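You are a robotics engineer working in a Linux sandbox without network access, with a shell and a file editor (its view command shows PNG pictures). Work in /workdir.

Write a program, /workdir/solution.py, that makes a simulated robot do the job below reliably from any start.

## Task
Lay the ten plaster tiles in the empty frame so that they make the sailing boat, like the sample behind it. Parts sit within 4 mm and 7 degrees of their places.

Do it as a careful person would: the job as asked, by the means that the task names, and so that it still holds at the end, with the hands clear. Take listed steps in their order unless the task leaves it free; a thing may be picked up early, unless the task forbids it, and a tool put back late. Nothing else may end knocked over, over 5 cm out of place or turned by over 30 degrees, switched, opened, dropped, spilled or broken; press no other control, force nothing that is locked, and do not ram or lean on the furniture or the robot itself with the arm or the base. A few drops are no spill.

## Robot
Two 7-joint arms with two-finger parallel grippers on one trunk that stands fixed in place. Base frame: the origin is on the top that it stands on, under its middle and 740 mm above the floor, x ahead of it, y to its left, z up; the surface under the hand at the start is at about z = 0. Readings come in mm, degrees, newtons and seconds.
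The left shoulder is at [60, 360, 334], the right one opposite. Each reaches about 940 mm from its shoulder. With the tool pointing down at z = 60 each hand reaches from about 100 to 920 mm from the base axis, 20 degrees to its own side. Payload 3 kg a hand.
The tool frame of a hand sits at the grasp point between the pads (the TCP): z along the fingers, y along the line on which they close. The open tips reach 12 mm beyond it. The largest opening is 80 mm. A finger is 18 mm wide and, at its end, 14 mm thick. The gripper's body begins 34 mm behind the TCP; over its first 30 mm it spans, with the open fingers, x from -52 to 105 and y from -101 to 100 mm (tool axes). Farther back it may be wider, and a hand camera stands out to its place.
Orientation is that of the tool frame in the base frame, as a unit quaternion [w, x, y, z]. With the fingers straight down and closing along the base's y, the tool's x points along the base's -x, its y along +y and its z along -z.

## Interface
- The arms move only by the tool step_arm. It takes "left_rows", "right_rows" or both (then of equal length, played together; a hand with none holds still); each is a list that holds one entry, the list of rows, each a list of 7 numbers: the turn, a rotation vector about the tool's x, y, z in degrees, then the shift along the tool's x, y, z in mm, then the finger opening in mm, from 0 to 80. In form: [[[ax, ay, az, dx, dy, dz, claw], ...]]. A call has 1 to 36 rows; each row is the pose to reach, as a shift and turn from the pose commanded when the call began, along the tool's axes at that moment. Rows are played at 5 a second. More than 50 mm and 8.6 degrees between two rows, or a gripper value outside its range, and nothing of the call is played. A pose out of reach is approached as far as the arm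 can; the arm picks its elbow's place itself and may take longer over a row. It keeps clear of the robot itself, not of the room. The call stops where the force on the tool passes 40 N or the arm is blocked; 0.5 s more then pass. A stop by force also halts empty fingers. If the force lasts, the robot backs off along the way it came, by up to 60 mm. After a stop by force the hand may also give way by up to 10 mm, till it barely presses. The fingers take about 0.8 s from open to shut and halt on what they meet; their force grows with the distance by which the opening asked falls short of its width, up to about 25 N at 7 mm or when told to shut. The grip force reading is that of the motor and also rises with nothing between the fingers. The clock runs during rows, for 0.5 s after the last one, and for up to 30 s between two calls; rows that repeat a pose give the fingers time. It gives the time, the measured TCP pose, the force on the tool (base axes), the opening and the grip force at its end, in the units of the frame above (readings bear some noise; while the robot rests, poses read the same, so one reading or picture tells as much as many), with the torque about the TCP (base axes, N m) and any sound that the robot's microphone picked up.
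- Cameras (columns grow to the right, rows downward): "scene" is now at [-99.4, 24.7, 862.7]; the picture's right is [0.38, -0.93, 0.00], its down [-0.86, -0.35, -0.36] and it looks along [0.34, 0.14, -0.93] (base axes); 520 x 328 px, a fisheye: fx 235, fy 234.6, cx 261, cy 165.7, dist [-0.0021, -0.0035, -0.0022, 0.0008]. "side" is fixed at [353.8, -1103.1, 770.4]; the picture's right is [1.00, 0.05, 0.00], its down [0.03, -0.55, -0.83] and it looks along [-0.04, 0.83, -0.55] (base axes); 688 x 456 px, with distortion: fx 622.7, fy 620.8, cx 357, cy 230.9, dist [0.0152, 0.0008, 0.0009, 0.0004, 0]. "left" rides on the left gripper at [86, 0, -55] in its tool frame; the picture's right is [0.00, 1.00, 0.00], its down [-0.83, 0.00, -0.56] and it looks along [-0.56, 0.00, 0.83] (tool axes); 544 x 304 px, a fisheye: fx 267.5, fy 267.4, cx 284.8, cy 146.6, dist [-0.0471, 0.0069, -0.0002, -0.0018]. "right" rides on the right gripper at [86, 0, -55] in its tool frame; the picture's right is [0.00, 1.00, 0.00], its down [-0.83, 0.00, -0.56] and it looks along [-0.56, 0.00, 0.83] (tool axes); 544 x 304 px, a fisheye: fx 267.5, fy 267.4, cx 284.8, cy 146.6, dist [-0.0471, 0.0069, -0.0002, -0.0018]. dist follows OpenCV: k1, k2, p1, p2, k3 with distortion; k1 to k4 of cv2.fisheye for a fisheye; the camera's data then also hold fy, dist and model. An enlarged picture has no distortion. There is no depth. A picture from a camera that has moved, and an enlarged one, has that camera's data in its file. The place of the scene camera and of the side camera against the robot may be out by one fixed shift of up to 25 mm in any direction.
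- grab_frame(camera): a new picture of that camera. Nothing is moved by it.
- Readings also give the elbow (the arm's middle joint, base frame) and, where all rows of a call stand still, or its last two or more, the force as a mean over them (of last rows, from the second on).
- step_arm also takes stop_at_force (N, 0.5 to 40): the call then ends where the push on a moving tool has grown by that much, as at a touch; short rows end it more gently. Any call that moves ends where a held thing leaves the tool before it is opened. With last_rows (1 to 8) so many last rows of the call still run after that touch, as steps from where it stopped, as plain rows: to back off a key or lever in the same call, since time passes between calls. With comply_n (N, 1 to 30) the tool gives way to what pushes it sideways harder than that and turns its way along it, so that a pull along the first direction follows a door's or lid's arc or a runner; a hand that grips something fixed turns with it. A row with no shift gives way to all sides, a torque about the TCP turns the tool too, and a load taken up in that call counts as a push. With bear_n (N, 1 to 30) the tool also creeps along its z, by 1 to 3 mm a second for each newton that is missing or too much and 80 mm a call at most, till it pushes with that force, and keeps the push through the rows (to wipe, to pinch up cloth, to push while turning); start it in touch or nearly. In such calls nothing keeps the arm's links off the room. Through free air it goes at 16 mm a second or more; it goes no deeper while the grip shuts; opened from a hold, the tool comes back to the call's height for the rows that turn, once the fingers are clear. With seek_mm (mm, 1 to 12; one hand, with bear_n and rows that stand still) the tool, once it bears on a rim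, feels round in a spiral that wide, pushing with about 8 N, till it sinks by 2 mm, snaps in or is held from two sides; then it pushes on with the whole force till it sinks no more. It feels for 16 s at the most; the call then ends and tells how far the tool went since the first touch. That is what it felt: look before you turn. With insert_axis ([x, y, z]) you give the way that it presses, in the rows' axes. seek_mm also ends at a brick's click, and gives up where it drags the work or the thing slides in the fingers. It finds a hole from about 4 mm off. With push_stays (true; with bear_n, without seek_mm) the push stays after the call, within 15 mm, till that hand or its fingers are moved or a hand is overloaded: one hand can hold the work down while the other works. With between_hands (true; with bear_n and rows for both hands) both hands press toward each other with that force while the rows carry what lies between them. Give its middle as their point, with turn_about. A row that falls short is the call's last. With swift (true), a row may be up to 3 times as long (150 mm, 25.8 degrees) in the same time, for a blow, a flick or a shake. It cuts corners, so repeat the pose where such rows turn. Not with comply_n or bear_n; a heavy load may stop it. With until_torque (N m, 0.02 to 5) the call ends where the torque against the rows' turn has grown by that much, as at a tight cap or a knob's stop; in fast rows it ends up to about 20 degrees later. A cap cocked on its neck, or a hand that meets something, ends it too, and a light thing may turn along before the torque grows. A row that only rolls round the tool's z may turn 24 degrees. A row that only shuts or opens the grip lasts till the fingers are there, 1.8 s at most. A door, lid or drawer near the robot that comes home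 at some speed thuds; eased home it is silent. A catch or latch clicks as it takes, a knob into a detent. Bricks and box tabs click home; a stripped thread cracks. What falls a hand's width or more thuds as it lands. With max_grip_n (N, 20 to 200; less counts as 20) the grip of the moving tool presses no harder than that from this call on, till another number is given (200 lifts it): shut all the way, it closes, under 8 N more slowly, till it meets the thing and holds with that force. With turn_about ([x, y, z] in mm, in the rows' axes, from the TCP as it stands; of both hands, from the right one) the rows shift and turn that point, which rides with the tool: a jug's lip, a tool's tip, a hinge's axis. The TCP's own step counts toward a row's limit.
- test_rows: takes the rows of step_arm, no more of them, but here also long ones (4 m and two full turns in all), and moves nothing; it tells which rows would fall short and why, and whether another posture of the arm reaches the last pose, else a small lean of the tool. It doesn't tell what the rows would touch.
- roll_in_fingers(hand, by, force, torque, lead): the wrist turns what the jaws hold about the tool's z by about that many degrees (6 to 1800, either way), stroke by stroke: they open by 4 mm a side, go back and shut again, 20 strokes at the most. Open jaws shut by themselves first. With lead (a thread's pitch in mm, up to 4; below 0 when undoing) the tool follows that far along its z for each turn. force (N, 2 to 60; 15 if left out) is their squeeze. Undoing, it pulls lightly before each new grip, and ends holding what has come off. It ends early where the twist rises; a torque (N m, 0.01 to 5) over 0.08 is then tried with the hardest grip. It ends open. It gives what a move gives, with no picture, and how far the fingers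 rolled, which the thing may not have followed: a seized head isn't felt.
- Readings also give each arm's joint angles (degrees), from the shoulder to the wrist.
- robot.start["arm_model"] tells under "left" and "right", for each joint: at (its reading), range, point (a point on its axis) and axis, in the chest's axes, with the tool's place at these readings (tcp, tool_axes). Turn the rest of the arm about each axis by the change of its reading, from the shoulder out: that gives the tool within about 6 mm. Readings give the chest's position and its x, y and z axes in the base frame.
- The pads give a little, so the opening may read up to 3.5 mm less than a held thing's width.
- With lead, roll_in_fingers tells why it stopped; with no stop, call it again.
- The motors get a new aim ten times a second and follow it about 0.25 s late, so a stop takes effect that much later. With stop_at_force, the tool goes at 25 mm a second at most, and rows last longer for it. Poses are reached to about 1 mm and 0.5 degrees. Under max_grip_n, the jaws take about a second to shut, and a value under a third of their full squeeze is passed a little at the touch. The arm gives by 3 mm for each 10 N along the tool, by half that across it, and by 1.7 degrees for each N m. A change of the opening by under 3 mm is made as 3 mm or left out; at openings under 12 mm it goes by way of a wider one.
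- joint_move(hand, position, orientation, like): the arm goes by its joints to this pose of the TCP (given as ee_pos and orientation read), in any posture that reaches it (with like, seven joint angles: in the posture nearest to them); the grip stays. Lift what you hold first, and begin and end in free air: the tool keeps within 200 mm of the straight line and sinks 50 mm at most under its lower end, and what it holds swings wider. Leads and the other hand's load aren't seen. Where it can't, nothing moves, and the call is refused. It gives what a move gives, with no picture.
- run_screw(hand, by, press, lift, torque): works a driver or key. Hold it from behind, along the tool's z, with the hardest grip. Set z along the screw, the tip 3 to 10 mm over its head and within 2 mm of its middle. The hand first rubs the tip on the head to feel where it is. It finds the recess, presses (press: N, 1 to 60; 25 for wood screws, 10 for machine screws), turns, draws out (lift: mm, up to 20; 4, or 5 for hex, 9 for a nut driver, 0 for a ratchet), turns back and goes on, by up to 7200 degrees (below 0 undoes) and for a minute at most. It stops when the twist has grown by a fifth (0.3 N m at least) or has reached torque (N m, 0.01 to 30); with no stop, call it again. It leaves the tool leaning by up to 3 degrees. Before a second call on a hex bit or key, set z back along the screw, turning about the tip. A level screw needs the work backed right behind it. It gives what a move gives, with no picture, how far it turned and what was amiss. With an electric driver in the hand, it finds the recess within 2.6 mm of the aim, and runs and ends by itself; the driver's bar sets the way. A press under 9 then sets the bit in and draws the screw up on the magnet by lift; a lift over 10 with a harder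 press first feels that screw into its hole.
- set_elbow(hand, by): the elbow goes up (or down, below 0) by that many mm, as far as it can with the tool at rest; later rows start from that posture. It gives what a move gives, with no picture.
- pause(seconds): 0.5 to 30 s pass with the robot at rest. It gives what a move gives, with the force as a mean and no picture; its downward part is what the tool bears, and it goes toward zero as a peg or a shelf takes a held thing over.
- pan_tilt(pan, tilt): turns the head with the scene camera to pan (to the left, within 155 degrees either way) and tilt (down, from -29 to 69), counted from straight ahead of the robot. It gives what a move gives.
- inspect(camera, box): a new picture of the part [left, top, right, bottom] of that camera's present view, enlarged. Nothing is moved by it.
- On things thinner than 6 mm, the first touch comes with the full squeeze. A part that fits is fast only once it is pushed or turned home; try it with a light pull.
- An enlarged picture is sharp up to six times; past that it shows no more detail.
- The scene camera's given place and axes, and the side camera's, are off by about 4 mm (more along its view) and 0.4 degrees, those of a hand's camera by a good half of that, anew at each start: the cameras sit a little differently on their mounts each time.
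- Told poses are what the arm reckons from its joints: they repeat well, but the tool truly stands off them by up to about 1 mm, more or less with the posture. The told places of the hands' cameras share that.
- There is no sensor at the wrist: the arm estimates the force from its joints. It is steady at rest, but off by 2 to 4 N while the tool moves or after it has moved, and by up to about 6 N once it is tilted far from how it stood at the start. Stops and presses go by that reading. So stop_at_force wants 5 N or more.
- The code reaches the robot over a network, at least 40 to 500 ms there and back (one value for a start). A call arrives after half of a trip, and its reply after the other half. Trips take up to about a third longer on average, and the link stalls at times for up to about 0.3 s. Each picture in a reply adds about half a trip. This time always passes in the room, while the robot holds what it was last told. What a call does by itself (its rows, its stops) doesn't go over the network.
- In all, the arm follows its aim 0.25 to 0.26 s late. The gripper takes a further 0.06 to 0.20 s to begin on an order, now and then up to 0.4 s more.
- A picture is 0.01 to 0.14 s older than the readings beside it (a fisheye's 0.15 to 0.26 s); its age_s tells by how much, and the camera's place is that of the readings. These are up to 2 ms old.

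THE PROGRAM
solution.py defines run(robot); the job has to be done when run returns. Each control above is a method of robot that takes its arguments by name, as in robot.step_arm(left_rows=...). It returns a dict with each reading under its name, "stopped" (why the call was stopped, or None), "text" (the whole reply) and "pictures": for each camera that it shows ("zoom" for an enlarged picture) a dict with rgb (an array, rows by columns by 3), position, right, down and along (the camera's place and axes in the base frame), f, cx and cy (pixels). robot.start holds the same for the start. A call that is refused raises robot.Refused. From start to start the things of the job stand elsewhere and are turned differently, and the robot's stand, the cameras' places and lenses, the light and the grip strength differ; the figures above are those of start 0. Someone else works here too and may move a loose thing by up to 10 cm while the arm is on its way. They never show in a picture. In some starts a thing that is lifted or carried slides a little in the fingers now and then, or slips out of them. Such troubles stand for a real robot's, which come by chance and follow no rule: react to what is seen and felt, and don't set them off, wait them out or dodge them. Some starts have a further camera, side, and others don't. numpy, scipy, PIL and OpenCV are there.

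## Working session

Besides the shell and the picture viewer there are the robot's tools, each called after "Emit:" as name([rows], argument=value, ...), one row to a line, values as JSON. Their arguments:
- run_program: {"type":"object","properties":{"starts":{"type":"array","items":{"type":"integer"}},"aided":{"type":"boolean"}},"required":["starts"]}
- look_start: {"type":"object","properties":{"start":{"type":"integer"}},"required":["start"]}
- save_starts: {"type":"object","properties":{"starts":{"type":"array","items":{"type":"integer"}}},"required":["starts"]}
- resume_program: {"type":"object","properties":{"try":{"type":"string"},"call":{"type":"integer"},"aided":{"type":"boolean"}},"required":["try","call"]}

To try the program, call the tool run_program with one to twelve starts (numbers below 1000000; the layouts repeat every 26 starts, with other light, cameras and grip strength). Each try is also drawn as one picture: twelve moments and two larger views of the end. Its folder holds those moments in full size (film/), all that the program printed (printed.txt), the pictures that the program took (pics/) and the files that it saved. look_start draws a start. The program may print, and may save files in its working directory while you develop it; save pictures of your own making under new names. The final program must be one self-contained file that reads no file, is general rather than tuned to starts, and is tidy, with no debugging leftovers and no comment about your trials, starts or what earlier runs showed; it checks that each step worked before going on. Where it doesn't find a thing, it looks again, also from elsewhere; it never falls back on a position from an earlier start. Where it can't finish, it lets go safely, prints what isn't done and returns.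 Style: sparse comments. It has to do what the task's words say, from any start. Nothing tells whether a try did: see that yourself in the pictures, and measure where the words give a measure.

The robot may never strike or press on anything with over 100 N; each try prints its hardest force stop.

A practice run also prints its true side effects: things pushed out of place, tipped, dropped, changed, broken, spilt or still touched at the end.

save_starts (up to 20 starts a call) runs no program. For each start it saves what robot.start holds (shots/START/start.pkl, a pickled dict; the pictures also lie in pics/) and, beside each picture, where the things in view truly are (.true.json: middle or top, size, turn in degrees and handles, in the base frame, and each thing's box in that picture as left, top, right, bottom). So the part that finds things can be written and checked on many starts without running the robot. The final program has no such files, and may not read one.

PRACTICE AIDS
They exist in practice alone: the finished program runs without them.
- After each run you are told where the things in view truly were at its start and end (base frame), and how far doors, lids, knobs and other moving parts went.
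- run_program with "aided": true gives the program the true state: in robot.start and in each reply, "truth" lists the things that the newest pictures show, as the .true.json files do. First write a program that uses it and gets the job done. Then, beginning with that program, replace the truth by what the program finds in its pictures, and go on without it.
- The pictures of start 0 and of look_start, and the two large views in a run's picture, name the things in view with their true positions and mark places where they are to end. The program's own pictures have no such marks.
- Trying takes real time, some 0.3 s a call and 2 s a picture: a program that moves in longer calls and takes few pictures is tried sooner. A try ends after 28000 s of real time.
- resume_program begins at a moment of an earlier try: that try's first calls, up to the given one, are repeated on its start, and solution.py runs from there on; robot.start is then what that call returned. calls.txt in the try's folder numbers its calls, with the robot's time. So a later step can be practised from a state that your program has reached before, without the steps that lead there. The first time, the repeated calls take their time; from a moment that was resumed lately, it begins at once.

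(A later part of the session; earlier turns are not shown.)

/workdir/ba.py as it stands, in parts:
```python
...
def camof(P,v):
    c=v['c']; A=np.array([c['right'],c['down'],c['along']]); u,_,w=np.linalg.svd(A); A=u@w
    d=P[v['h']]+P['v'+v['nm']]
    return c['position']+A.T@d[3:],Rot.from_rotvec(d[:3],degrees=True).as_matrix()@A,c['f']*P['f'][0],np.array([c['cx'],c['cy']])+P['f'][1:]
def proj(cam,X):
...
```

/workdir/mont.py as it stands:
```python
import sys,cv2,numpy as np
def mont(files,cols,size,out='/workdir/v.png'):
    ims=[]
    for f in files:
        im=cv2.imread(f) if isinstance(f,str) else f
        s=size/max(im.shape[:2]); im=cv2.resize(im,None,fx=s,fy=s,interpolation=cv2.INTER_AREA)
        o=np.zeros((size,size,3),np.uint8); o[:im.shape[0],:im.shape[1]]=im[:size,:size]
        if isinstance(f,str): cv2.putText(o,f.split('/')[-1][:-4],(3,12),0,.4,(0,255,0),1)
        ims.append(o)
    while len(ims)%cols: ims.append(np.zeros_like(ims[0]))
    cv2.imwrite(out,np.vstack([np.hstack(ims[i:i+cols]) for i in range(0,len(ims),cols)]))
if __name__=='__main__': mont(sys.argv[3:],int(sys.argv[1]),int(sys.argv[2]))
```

```bash
cd /workdir; mkdir -p src; cat > src/p0_parts.py <<'E'
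"""Lay the ten tiles of the sailing-boat mosaic in the empty frame (mm, degrees, base frame)."""
import heapq
from itertools import product

import cv2
import numpy as np
from scipy.ndimage import gaussian_filter1d
from scipy.optimize import least_squares
from scipy.spatial.transform import Rotation


# ---------------------------------------------------------------- poses and polygons

def rot(axis, deg):
    a = np.radians(np.asarray(deg, float))
    R = np.zeros(a.shape + (3, 3))
    i, j = (axis + 1) % 3, (axis + 2) % 3
    R[..., axis, axis] = 1
    R[..., i, i] = R[..., j, j] = np.cos(a)
    R[..., j, i] = np.sin(a)
    R[..., i, j] = -np.sin(a)
    return R


def pose(p=(0, 0, 0), R=np.eye(3)):
    T = np.eye(4)
    T[:3, :3], T[:3, 3] = R, p
    return T


def flat(x, y, yaw, z=0.0):
    return pose((x, y, z), rot(2, yaw))


def twist(v):
    return pose(v[:3], Rotation.from_rotvec(v[3:], degrees=True).as_matrix())


def untwist(T):
    return np.r_[T[:3, 3], Rotation.from_matrix(T[:3, :3]).as_rotvec(degrees=True)]


def carry(T, P):
    return np.asarray(P, float) @ T[:3, :3].T + T[:3, 3]


def raised(T, dz):
    return pose((0, 0, dz)) @ T


def yaw_of(T):
    return np.degrees(np.arctan2(T[1, 0], T[0, 0]))


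def tilt_of(T):
    return np.degrees(np.arccos(min(1.0, abs(T[2, 2]))))


def wrap(deg):
    return (np.asarray(deg) + 180) % 360 - 180


def unit(v):
    return v / np.maximum(np.linalg.norm(v, axis=-1, keepdims=True), 1e-9)


def at_height(xy, z):
    return np.c_[xy, np.full(len(xy), float(z))]


def rect(half_x, half_y):
    return np.array([(-1, -1), (1, -1), (1, 1), (-1, 1)]) * np.array([half_x, half_y], float)


def normals(poly):
    return unit(np.roll(poly, -1, 0) - poly)[:, ::-1] * (1, -1)


def grown(poly, by):
    n = normals(poly)
    m = np.roll(n, 1, 0)
    return poly + by * (n + m) / (1 + (n * m).sum(1))[:, None]


def hull(points):
    return cv2.convexHull(np.float32(points))[:, 0].astype(float)


def outside(poly, xy):
    """How far points lie outside a convex polygon (below zero inside)."""
    n = normals(poly)
    return (np.asarray(xy)[..., :2] @ n.T - (n * poly).sum(1)).max(-1)


def gap_between(a, b):
    """Clearance of two convex polygons (below zero where they overlap)."""
    return max(((q @ normals(p).T).min(0) - (normals(p) * p).sum(1)).max() for p, q in ((a, b), (b, a)))


def along_outline(poly, step, trim):
    """Points spread along the sides, with the sides' outward normals."""
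    points, outs = [], []
    for a, b, n in zip(poly, np.roll(poly, -1, 0), normals(poly)):
        length = np.linalg.norm(b - a)
        t = np.linspace(trim, length - trim, max(2, int((length - 2 * trim) / step) + 1)) / length
        points.append(a + t[:, None] * (b - a))
        outs.append(np.tile(n, (len(t), 1)))
    return np.vstack(points), np.vstack(outs)


def grid(poly, step):
    lo, hi = poly.min(0), poly.max(0)
    return np.array(list(product(np.arange(lo[0], hi[0], step), np.arange(lo[1], hi[1], step))))


# ---------------------------------------------------------------- the parts

SLAB, RELIEF, CHAMFER, JOINT = 14.0, 24.0, 0.55, 1.06
FLOOR, RIM = 12.0, 24.0
FRAME_OUT, FRAME_IN = rect(101, 80), rect(84.6, 63.6)
CLOUD = np.array([(-19.6, -2.3), (-18.2, -7.7), (-12.5, -10.3), (13.5, -10.3), (17.8, -7.5), (19.6, -2.8),
                  (15.7, 3.5), (7.8, 7.7), (-2.3, 10.3), (-9.3, 8.8), (-18.3, 1.5)])
FISH = np.array([(17.7, 0), (16.4, 2.9), (4.8, 8.3), (0.2, 7.9), (-8.8, 3.1), (-17.3, 7), (-17.3, -7),
                 (-8.8, -3.1), (0.2, -7.9), (4.8, -8.3), (16.4, -2.9)])
HEART = np.array([(0, -11), (10.8, 1), (11.6, 6), (8.7, 10), (4, 10.8), (0, 8.3), (-4, 10.8), (-8.7, 10),
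                  (-11.6, 6), (-10.8, 1)])
SHELL = np.array([(-1.3, -8.4), (1.3, -8.4), (9, 0.5), (8.6, 3.8), (3.8, 8.7), (-3.8, 8.7), (-8.6, 3.8), (-9, 0.5)])
CABIN = np.array([(-20.5, 0), (-18.5, -5.2), (-13, -7.5), (13, -7.5), (18.5, -5.2), (20.5, 0), (18.5, 5.2),
                  (13, 7.5), (-13, 7.5), (-18.5, 5.2)])


def rosette(corners, outer, inner):
    a = np.radians(90 + np.arange(2 * corners) * 180 / corners)
    return np.c_[np.cos(a), np.sin(a)] * np.tile([outer, inner], corners)[:, None]


class Tile:
    """A slab with a relief on top; its origin is under the middle of the relief."""

    def __init__(self, name, colour, cell, relief_colour, relief, middle):
        self.name, self.colour, self.relief_colour = name, colour, relief_colour
        self.outline = grown(np.array(cell, float), -JOINT / 2) - middle
        self.relief, self.knob = relief, hull(relief)
        self.home = pose((*middle, FLOOR))
        self.size = np.linalg.norm(self.outline, axis=1).max()
        self.rims = [(self.outline, SLAB)]

        inner = grid(self.outline, 3.5)
        inner = inner[(outside(self.outline, inner) < -1.5) & (outside(self.knob, inner) > 2)]
        top = np.array([p for p in grid(relief, 3.0) if cv2.pointPolygonTest(np.float32(relief), tuple(p), True) > 1.2])
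        edge, out = along_outline(self.outline, 5, 2)
        self.marks = [(at_height(np.vstack([inner[::2], edge - 1.5 * out]), SLAB), colour, True),
                      (at_height(top, RELIEF), relief_colour, True),
                      (np.vstack([at_height(edge + 3 * out, z) for z in (SLAB, 4)]), colour, False)]

    def solids(self, T):
        return [(T, self.outline, 0, SLAB), (T, self.knob, SLAB, RELIEF)]


def boat():
    def sea(x):
        return x, -35 + x * 3 / 84

    def deck(x):
        return x, -7.65 + x * 2.5 / 84

    top, fold = (8, 63), (-24, 26.85)
    return [
        Tile('orange-fish sea tile', 'navy', [sea(-84), (-84, -63), (-14, -63), sea(4)], 'orange', FISH * 0.89, (-44.1, -49.2)),
        Tile('white-fish sea tile', 'navy', [sea(4), (-14, -63), (84, -63), sea(84)], 'white', FISH, (39.6, -48.6)),
        Tile('shell wave tile', 'green', [deck(-84), sea(-84), sea(-36), deck(-56)], 'white', SHELL, (-64.8, -24.3)),
        Tile('star wave tile', 'green', [deck(58), sea(36), sea(84), deck(84)], 'peach', rosette(5, 10.2, 5.9), (65.1, -20.6)),
        Tile('hull tile', 'red', [deck(-56), sea(-36), sea(36), deck(58)], 'white', CABIN, (0.5, -20.4)),
        Tile('small-cloud sky tile', 'sky', [(-84, 31), deck(-84), deck(-56), fold], 'white', CLOUD * 0.787, (-61.4, 12.8)),
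        Tile('large-cloud sky tile', 'sky', [(-84, 63), (-84, 31), fold, top], 'white', CLOUD, (-44.7, 48.0)),
        Tile('sun sky tile', 'sky', [top, deck(58), deck(84), (84, 63)], 'yellow', rosette(8, 13.9, 13.9), (56.5, 34.1)),
        Tile('heart sail tile', 'white', [top, deck(-56), deck(8)], 'red', HEART, (-11.2, 11.5)),
        Tile('flower sail tile', 'yellow', [top, deck(8), deck(58)], 'white', rosette(6, 10.1, 8.2), (25.2, 10.3))]


TILES = boat()


def rim_marks():
    mid = along_outline(grown(FRAME_IN, 8), 10, 0)[0]
    edges = np.vstack([along_outline(grown(FRAME_IN, by), 20, 0)[0] for by in (2.5, 13.5)])
    beside = np.vstack([along_outline(poly, 12, 0)[0] for poly in (grown(FRAME_OUT, 4), grown(FRAME_IN, -5))])
    return [(at_height(np.vstack([mid, edges]), RIM), 'wood', True), (at_height(beside, RIM), 'wood', False)]


class Frame:
    name = 'frame'
    size = 129.0
    rims = [(FRAME_OUT, RIM), (FRAME_IN[::-1], RIM)]
    marks = rim_marks()
E
cat > src/p1_vision.py <<'E'


# ---------------------------------------------------------------- pictures

class View:
    """One picture with its camera; fix corrects the camera's told pose."""

    def __init__(self, picture, fix=np.eye(4)):
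        self.rgb = np.float32(picture['rgb'])
        u, _, w = np.linalg.svd(np.array([picture[k] for k in ('right', 'down', 'along')], float).T)
        self.told = pose(picture['position'], u @ w)
        self.T = self.told @ fix
        self.f = np.array([picture['f'], picture.get('fy', picture['f'])])
        self.centre = np.array([picture['cx'], picture['cy']])
        self.model, self.k = picture.get('model'), picture.get('dist')

    @property
    def eye(self):
        return self.T[:3, 3]

    def project(self, P):
        X = (np.asarray(P, float) - self.eye) @ self.T[:3, :3]
        xy, z, k = X[..., :2], X[..., 2:], self.k
        if self.model == 'fisheye':
            r = np.maximum(np.linalg.norm(xy, axis=-1, keepdims=True), 1e-9)
            a = np.minimum(np.arctan2(r, z), 1.45)
            xy = xy / r * a * (1 + k[0] * a ** 2 + k[1] * a ** 4 + k[2] * a ** 6 + k[3] * a ** 8)
        else:
            xy = xy / np.maximum(z, 1e-3)
            if k is not None:
                r2 = (xy ** 2).sum(-1, keepdims=True)
                xy = xy * (1 + k[0] * r2 + k[1] * r2 ** 2)
        return self.centre + self.f * xy

    def shows(self, P, border=2):
        uv = self.project(P)
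        return ((uv > border) & (uv < np.array(self.rgb.shape[1::-1]) - 1 - border)).all(-1)

    def colours(self, P):
        uv = np.float32(self.project(P))
        return cv2.remap(self.rgb, uv[..., 0], uv[..., 1], cv2.INTER_LINEAR, borderMode=cv2.BORDER_REPLICATE)


def hidden(eye, P, solids):
    """Which points have one of the convex prisms between them and the eye."""
    out = np.zeros(len(P), bool)
    for T, poly, low, high in solids:
        back = np.linalg.inv(T)
        a, b, side = carry(back, eye), carry(back, P), normals(poly)
        n = np.vstack([at_height(side, 0), (0, 0, 1), (0, 0, -1)])
        room = np.r_[(side * poly).sum(1), high, -low] - n @ a
        rate = (b - a) @ n.T
        rate[np.abs(rate) < 1e-9] = 1e-9
        t = room / rate
        enter, leave = np.where(rate < 0, t, 0).max(1), np.where(rate > 0, t, 1).min(1)
        out |= (enter < leave) & (enter < 0.995)
    return out


# Colours against the table top: red less green, blue less green, log brightness, and the spread of the first two.
PALETTE = {'table': (0, 0, -0.05, 0.045), 'wood': (0.2, -0.07, -0.4, 0.075), 'white': (-0.06, 0.09, 0.3, 0.06),
           'red': (0.64, 0.06, -0.35, 0.15), 'navy': (-0.28, 0.66, -0.42, 0.14), 'sky': (-0.26, 0.35, 0.08, 0.09),
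           'green': (-0.55, 0.17, -0.32, 0.13), 'yellow': (0.19, -0.58, -0.03, 0.14),
           'orange': (0.44, -0.4, -0.1, 0.11), 'peach': (0.22, -0.11, 0.1, 0.08)}


def tint(rgb, ground):
    c = (rgb + 2) / (ground + 2)
    mean = c.mean(-1)
    return (c[..., 0] - c[..., 1]) / mean, (c[..., 2] - c[..., 1]) / mean, np.log(mean)


def classify(rgb, ground):
    u, v, light = tint(rgb, ground)
    odds = {name: np.exp(-((u - a) ** 2 + (v - b) ** 2) / (2 * s * s) - (light - c) ** 2 / (2 * 0.27 ** 2))
            for name, (a, b, c, s) in PALETTE.items()}
    total = sum(odds.values()) + 0.01
    return {name: np.float32(p / total) for name, p in odds.items()}


class Chart:
    """A view laid flat on the plane of the slab tops, with each colour's likelihood."""

    def __init__(self, view, low, high, cell, blind=(), height=SLAB):
        self.view, self.low, self.cell, self.height = view, np.array(low, float), cell, height
        x, y = np.meshgrid(*(np.arange(a, b, cell) for a, b in zip(low, high)), indexing='ij')
        P = np.dstack([x, y, np.full_like(x, height)])
        self.rgb = cv2.GaussianBlur(view.colours(P), (0, 0), 0.7)
        self.seen = view.shows(P)
        if blind:
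            coarse = P[::3, ::3]
            shade = hidden(view.eye, coarse.reshape(-1, 3), blind).reshape(coarse.shape[:2])
            self.seen &= ~np.kron(shade, np.ones((3, 3), bool))[:len(x), :x.shape[1]]
        self.ground = self.table_colour()
        self.maps = {name: p * self.seen for name, p in classify(self.rgb, self.ground).items()}

    def table_colour(self):
        small, seen = self.rgb[::4, ::4], self.seen[::4, ::4]
        if seen.sum() < 20:
            return np.full_like(self.rgb, 128)
        u, v, light = tint(small, np.ones(3))
        beige = seen & (u > -0.05) & (u < 0.3) & (v < 0.02) & (v > -0.4) & (light > np.median(light[seen]) - 0.35)
        usual = ground = np.median(small[beige if beige.sum() > 20 else seen], 0)
        for _ in range(2):
            u, v, light = tint(small, ground)
            w = np.float32(seen * np.exp(-(u * u + v * v) / (2 * 0.045 ** 2) - light ** 2 / (2 * 0.4 ** 2)))[..., None]
            total = cv2.GaussianBlur(np.dstack([small * w, w]), (0, 0), 7 / self.cell)
            ground = (total[..., :3] + 0.01 * usual) / (total[..., 3:] + 0.01)
        return cv2.resize(np.float32(ground), self.rgb.shape[1::-1])

    def cells(self, P):
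        eye = self.view.eye
        xy = eye[:2] + (P[..., :2] - eye[:2]) * (eye[2] - self.height) / (eye[2] - P[..., 2:])
        ij = np.rint((xy - self.low) / self.cell).astype(int)
        return tuple(np.clip(ij[..., k], 0, self.seen.shape[k] - 1) for k in (0, 1))

    def place(self, i, j, z):
        eye = self.view.eye
        return eye[:2] + (self.low + self.cell * np.array([i, j]) - eye[:2]) * (eye[2] - z) / (eye[2] - self.height)

    def best(self, marks, xy, yaw, z, reach, step, swing, turn):
        """Best match of the colour marks on a grid of places and turns: score, xy, yaw."""
        shifts = np.arange(-reach, reach + 0.01, step)
        places = at_height(np.array(list(product(shifts, shifts))) + xy, z)
        yaws = yaw + np.arange(-swing, swing + 0.01, turn)
        score = np.ones((len(yaws), len(places)))
        for points, colour, wanted in marks:
            ij = self.cells((points @ rot(2, -yaws))[:, None] + places[:, None])
            seen = self.seen[ij].sum(-1)
            share = self.maps[colour][ij].sum(-1) / np.maximum(seen, 0.6 * len(points))
            score *= share if wanted else (1 - share) ** 2
        a, b = np.unravel_index(score.argmax(), score.shape)
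        return score[a, b], places[b, :2], yaws[a]

    def match(self, thing, xy, yaw=0.0, reach=6, swing=180, z=0.0):
        step = max(3.0, reach / 6)
        turn = min(10, 600 / thing.size)
        _, xy, yaw = self.best(thing.marks, xy, yaw, z, reach, step, swing, turn)
        score, xy, yaw = self.best(thing.marks, xy, yaw, z, step, step / 3, turn, turn / 4)
        return score, flat(*xy, yaw, z)

    def blur(self, colour, mm):
        return cv2.GaussianBlur(self.maps[colour], (0, 0), mm / self.cell)

    def peaks(self, heat, count, apart, floor):
        for _ in range(count):
            i, j = np.unravel_index(heat.argmax(), heat.shape)
            if heat[i, j] < floor:
                return
            cv2.circle(heat, (int(j), int(i)), int(apart / self.cell), 0, -1)
            yield i, j

    def find_tile(self, tile, z=0.0):
        heat = self.blur(tile.relief_colour, 4) * self.blur(tile.colour, 11)
        return [self.match(tile, self.place(i, j, z + RELIEF), z=z) for i, j in self.peaks(heat, 4, 22, 0.04)]

    def find_frame(self):
        a = np.hypot(*np.ogrid[-110:110:self.cell, -110:110:self.cell])
        ring = np.float32((a > 64) & (a < 110))
        heat = cv2.filter2D(self.maps['wood'], -1, ring / ring.sum(), borderType=cv2.BORDER_CONSTANT)
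        return [self.match(Frame, self.place(i, j, RIM), reach=24, swing=90) for i, j in self.peaks(heat, 3, 70, 0.1)]


def edge_rays(view, thing, T, reach, blind):
    """Where the picture shows the thing's top edges: model points, their directions, and the rays to what is seen."""
    found = []
    for poly, z in thing.rims:
        xy, out = along_outline(poly, max(2.5, thing.size / 25), 4.5)
        eye = carry(np.linalg.inv(T), view.eye)
        lean = ((eye[:2] - xy) * out).sum(1) / (eye[2] - z)
        X, N = at_height(xy, z - CHAMFER), at_height(out, 0)
        X[lean < -1] += CHAMFER * ((0, 0, 1) - N[lean < -1])
        found.append((X, N, lean))
    X, N, lean = (np.concatenate(part) for part in zip(*found))
    D = np.cross((0, 0, 1), N)
    P, out, run = carry(T, X), N @ T[:3, :3].T, D @ T[:3, :3].T
    uv = view.project(P)
    along, across = view.project(P + run) - uv, view.project(P + out) - uv
    scale = np.abs(along[:, 0] * across[:, 1] - along[:, 1] * across[:, 0]) / np.maximum(np.linalg.norm(along, axis=1), 1e-6)
    keep = view.shows(P, 5) & (scale > 0.3)
    for side in (-1, 1):
        keep &= ~hidden(view.eye, P + side * (0.6 + reach / 2) * out, blind)
    # A side face that is only a few pixels wide blurs into the edge.
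    facing = lean > 0.03
    keep &= ~facing | (lean * 11 * scale > 3)
    if keep.sum() < 4:
        return None
    X, D, P, out, run, scale, facing = (a[keep] for a in (X, D, P, out, run, scale, facing))

    step = np.maximum(0.5 / scale, reach / 40)
    k = np.arange(-48, 49)
    line = P[:, None] + (step[:, None] * k)[..., None] * out[:, None]
    profile = np.mean([view.colours(line + t * run[:, None]) for t in np.linspace(-1.2, 1.2, 7)], 0)
    light = profile.mean(-1) + 8
    falls = -gaussian_filter1d(np.log(light), 1.7, axis=1, order=1)
    hue = np.linalg.norm(gaussian_filter1d(profile / light[..., None], 1.7, axis=1, order=1), axis=-1)
    power = np.where(facing[:, None], falls, np.hypot(hue, 0.3 * falls))
    span = np.maximum(reach / step, 4)[:, None]
    peak = (power >= np.roll(power, 1, 1)) & (power > np.roll(power, -1, 1)) & (np.abs(k) <= span)
    rank = np.where(peak, power * np.exp(-0.5 * (k / span) ** 2), 0)
    i, rows = np.clip(rank.argmax(1), 1, len(k) - 2), np.arange(len(P))
    a, b, c = (power[rows, i + d] for d in (-1, 0, 1))
    offset = (k[i] + np.clip(0.5 * (a - c) / np.minimum(a - 2 * b + c, -1e-9), -1, 1)) * step
    rays = unit(P + offset[:, None] * out - view.eye)
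    noise = np.hypot(0.1, 0.25 / scale)
    return X, D, rays, np.tile(view.eye, (len(X), 1)), noise, rank.max(1) > 0.003


def fit(views, thing, T0, spread, reaches=(3, 1.5, 0.8), blind=()):
    """Pose from the top edges, near T0 by the given spreads: pose, share of edges that agree, its uncertainty."""
    x, spread = np.zeros(6), np.array(spread, float)
    share, doubt = 0.0, spread
    for reach in reaches:
        T = T0 @ twist(x)
        own = [(T, thing.knob, SLAB, RELIEF)] if isinstance(thing, Tile) else []
        parts = [edge_rays(view, thing, T, reach, list(blind) + own) for view in views]
        parts = [part for part in parts if part]
        if not parts:
            return T0, 0.0, spread
        X, D, rays, eyes, noise, good = (np.concatenate(part) for part in zip(*parts))

        def misses(x):
            T = T0 @ twist(x)
            sight = carry(T, X) - eyes
            return (unit(np.cross(sight, D @ T[:3, :3].T)) * rays).sum(1) * np.linalg.norm(sight, axis=1)

        for width in (1.0, 0.6, 0.35, 0.25):
            r = misses(x)
            J = np.stack([(misses(x + 1e-3 * e) - r) / 1e-3 for e in np.eye(6)], 1)
            w = good / (1 + (r / np.maximum(width * reach, noise)) ** 2) ** 2 / (3 * noise) ** 2
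            H = J.T @ (J * w[:, None]) + np.diag(spread ** -2)
            x -= np.linalg.solve(H, J.T @ (w * r) + x / spread ** 2)
        share = np.mean(good & (np.abs(misses(x)) < 2.2 * noise))
        doubt = np.sqrt(np.diag(np.linalg.inv(H)))
    return T0 @ twist(x), share, doubt
E
cat > dev/util.py <<'E'
import glob,json,pickle,sys,time
import numpy as np, cv2
sys.path.insert(0,'/workdir')
from mont import mont
np.set_printoptions(precision=2,suppress=True,linewidth=200)
def load(*parts):
    g={}
    exec(compile(''.join(open(f).read() for f in sorted(glob.glob('/workdir/src/p*.py')) if not parts or f.split('/')[-1][1] in parts),'SRC','exec'),g); return g
KEY=['sea85','sea95','wave45','wave44','hull108','sky56','sky88','sky73','sail60','sail47']
def truth(s):
    T={}
    for f in glob.glob(f'/workdir/shots/{s%26}/pics/*.true.json'):
        for t in json.load(open(f))['things']: T[t['name'].split()[0]+str(int(t['size'][0]))]=t
    return T
def tile_pose(g,i,t):
    tile=g['TILES'][i]; o=g['grown'](g['grown'](tile.outline,-1.5),0); c=(o.min(0)+o.max(0))/2
    return g['flat'](*t['centre'][:2],t['yaw'])@g['pose']((*-c,0))
def draw(g,view,items,z=2):
    im=cv2.resize(np.uint8(view.rgb)[:,:,::-1],None,fx=z,fy=z,interpolation=cv2.INTER_CUBIC)
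    for thing,T in items:
        for poly,h in thing.rims:
            for p in view.project(g['carry'](T,g['at_height'](g['along_outline'](poly,4,0)[0],h-.55))):
                if np.abs(p).max()<3000: cv2.circle(im,tuple(int(round(v)) for v in (p+.5)*z-.5),1,(0,255,0),-1)
    return im
E
cat > t4.py <<'E'
import sys; sys.path.insert(0,'dev')
from util import *
g=load('0','1'); globals().update(g)
P,cams=pickle.load(open('dev/ba13.pkl','rb'))
from scipy.spatial.transform import Rotation as Rot
fix={h:pose(P[h][3:],Rot.from_rotvec(P[h][:3],degrees=True).as_matrix().T) for h in('left','right')}
def V(n):
    r=pickle.load(open(f'runs/007_start13/{n}.pkl','rb')); return View(r['pictures']['zoom'],fix[r['hand']])
T=truth(13); F=flat(275.4,107.5,-80)
for n in sorted(glob.glob('runs/007_start13/frame*.pkl')):
    v=V(n.split('/')[-1][:-4]); t=time.time(); A,sh,d=fit([v],Frame,F,[3,3,3,1,1,2]); print(untwist(np.linalg.inv(F)@A),sh,d,time.time()-t)
for i,k in enumerate(KEY):
    for n in sorted(glob.glob(f'runs/007_start13/{k}*.pkl')):
        v=V(n.split('/')[-1][:-4]); T0=tile_pose(g,i,T[k]); t=time.time()
        c=Chart(v,T0[:2,3]-90,T0[:2,3]+90,1.0); sc,A=max(c.find_tile(TILES[i]),key=lambda m:m[0],default=(0,T0))
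        B,sh,d=fit([v],TILES[i],A,[3,3,.01,.01,.01,5]); print(n[17:],round(sc,2),untwist(np.linalg.inv(T0)@A)[[0,1,5]],untwist(np.linalg.inv(T0)@B)[[0,1,5]],round(sh,2),d[[0,1,5]],round(time.time()-t,2))
S=T['sample202']; S0=flat(*S['centre'][:2],S['yaw']); v=V('sample_left0'); c=Chart(v,[350,-50],[1000,500],1.5)
marks=[(carry(t.home,p),col,w) for t in TILES for p,col,w in t.marks[:2]]
best=max((np.mean([c.maps[col][c.cells(carry(S0@pose((0,y,z),rot(0,a)),p[::3]))].mean() for p,col,w in marks]),y,z,a) for y in range(-30,40,3) for z in range(80,120,3) for a in range(46,68,3)); print(best)
class Pl: size=129; rims=[(FRAME_OUT,RIM)]
A,sh,d=fit([V(f'sample_left{i}') for i in range(4)],Pl,S0@pose((0,best[1],best[2]),rot(0,best[3])),[5,5,5,3,3,3],(5,3,2,1)); print(untwist(np.linalg.inv(S0)@A),sh,d)
for t in TILES[::2]:
    B,sh,d=fit([V(f'sample_left{i}') for i in range(5)],t,A@t.home,[2,2,2,.01,.01,.01],(2,1,1)); print(untwist(np.linalg.inv(A@t.home)@B),sh)
E
python3 t4.py
```

```text
[ 0.21  0.38  0.07  0.17 -0.08  0.04] 0.9878048780487805 [0.06 0.05 0.12 0.21 0.18 0.04] 0.03804159164428711
[ 0.14  0.75 -0.35 -0.29 -0.12  0.03] 0.9796747967479674 [0.06 0.1  0.16 0.11 0.18 0.06] 0.029946327209472656
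[-0.27  0.75 -0.14  0.06 -0.22  0.06] 1.0 [0.06 0.05 0.12 0.2  0.18 0.04] 0.03137969970703125
[ 0.26  0.24 -0.35  0.33 -0.11  0.05] 0.9959349593495935 [0.06 0.09 0.16 0.11 0.18 0.06] 0.03264975547790527
[ 0.15 -0.62  0.15  0.09 -0.01  0.05] 0.9878048780487805 [0.06 0.05 0.12 0.21 0.18 0.04] 0.030247211456298828
[ 0.14 -0.08  0.24 -0.31 -0.17  0.03] 0.9634146341463414 [0.07 0.1  0.16 0.11 0.17 0.07] 0.029410362243652344
[-0.5   0.12 -0.74 -0.01  0.04  0.13] 1.0 [0.15 0.14 0.27 0.13 0.11 0.06] 0.023098468780517578
[-0.09 -0.26 -0.27 -0.06 -0.18  0.11] 1.0 [0.12 0.07 0.19 0.17 0.09 0.05] 0.02589106559753418
[ 0.06 -0.65  0.5   0.02 -0.01  0.06] 1.0 [0.06 0.05 0.12 0.2  0.17 0.04] 0.030472517013549805
[ 0.18 -0.55 -0.05  0.32 -0.03  0.04] 0.9959349593495935 [0.06 0.1  0.16 0.11 0.17 0.06] 0.029762744903564453
sea85_0.pkl 0.7 [-0.22  1.04 -1.  ] [-0.12  0.69  0.41] 1.0 [0.14 0.06 0.16] 0.04
sea85_2.pkl 0.52 [ 0.37 -0.4  -1.  ] [-0.04  0.92 -0.58] 0.54 [0.16 0.1  0.2 ] 0.04
sea85_3.pkl 0.55 [-1.5 -1.7  1.5] [0.12 0.02 0.24] 1.0 [0.14 0.08 0.19] 0.04
sea95_0.pkl 0.68 [ 1.11 -0.15 -1.5 ] [ 0.12 -0.43 -0.23] 1.0 [0.09 0.04 0.1 ] 0.06
sea95_2.pkl 0.36 [ 2.65 -1.17 -1.5 ] [ 0.52 -0.34 -0.25] 1.0 [0.13 0.05 0.12] 0.07
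sea95_3.pkl 0.27 [ 2.98 -1.15 -1.5 ] [ 0.87 -0.72 -1.01] 0.39 [0.18 0.1  0.16] 0.04
wave45_0.pkl 0.38 [ 0.37  1.89 -0.5 ] [ 0.35  0.53 -0.56] 1.0 [0.09 0.07 0.3 ] 0.02
wave45_1.pkl 0 [0. 0. 0.] [ 0.36  0.51 -0.41] 0.89 [0.1  0.09 0.41] 0.01
wave45_2.pkl 0.14 [-2.31  1.41  2.  ] [-0.06 -0.18  0.25] 0.59 [0.12 0.16 0.53] 0.02
wave45_3.pkl 0 [0. 0. 0.] [ 0.36  0.13 -0.63] 1.0 [0.1  0.09 0.35] 0.01
wave44_0.pkl 0.8 [0.78 0.02 1.  ] [ 0.1  -0.17 -0.02] 1.0 [0.12 0.08 0.35] 0.02
hull108_0.pkl 0.54 [-4.48  0.91 -0.5 ] [-0.51  1.13  0.17] 1.0 [0.12 0.04 0.09] 0.05
sky56_0.pkl 0.78 [-0.52 -0.82 -0.5 ] [-0.1  -0.48 -0.4 ] 1.0 [0.07 0.06 0.19] 0.03
sky88_0.pkl 0.78 [ 0.93 -0.18  0.5 ] [0.28 0.3  0.05] 1.0 [0.09 0.05 0.11] 0.07
sky88_1.pkl 0.14 [-5.6   0.82 -2.  ] [-2.86  0.28 -0.05] 0.57 [0.56 0.07 0.17] 0.04
sky88_2.pkl 0.57 [-1.39 -0.21  0.5 ] [0.43 0.47 1.04] 0.56 [0.15 0.1  0.18] 0.04
sky88_3.pkl 0.37 [  -1.25   -7.4  -177.  ] [  -1.82   -5.92 -174.79] 0.2 [0.4  0.18 0.63] 0.06
sky73_0.pkl 0.8 [-0.23 -0.6  -1.  ] [-0.69 -0.83  0.09] 1.0 [0.06 0.06 0.11] 0.06
sail60_0.pkl 0.42 [-0.52  0.57  1.  ] [-0.9   0.27 -0.09] 0.98 [0.07 0.07 0.11] 0.03
sail60_1.pkl 0.21 [-0.3   0.33  1.  ] [-0.73 -0.08 -0.05] 1.0 [0.07 0.07 0.11] 0.03
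sail60_2.pkl 0.35 [0.57 1.18 1.  ] [-0.61 -0.31 -0.11] 0.91 [0.09 0.1  0.17] 0.04
sail60_3.pkl 0.37 [0.05 1.15 1.  ] [-0.31  0.41 -0.13] 0.99 [0.07 0.07 0.12] 0.03
sail47_0.pkl 0.48 [-0.53  0.09 -1.  ] [-0.05  0.35 -0.02] 1.0 [0.07 0.07 0.13] 0.03
sail47_1.pkl 0.3 [ 0.59 -1.42  1.5 ] [ 0.08 -0.15  0.09] 1.0 [0.09 0.09 0.16] 0.03
sail47_2.pkl 0.4 [0.45 0.06 1.5 ] [ 0.18 -0.57 -0.02] 1.0 [0.07 0.08 0.13] 0.03
sail47_3.pkl 0.54 [-0.14  0.6   1.5 ] [-0.71 -0.14 -0.02] 1.0 [0.07 0.08 0.13] 0.03
(np.float32(0.5135935), -6, 107, 61)
[ -0.91  -3.3  103.45  60.09  -0.06   0.07] 0.7444852941176471 [0.05 0.08 0.09 0.06 0.08 0.05]
[-0.08  0.25  2.49  0.   -0.    0.  ] 0.6710963455149501
[0.36 0.75 3.45 0.   0.   0.  ] 0.815028901734104
[ 0.14  0.14  2.75 -0.   -0.    0.  ] 0.725130890052356
[ 0.41  1.33  3.49 -0.    0.    0.  ] 0.6635802469135802
[ 0.35  0.74  3.46 -0.    0.    0.  ] 0.8948863636363636
```

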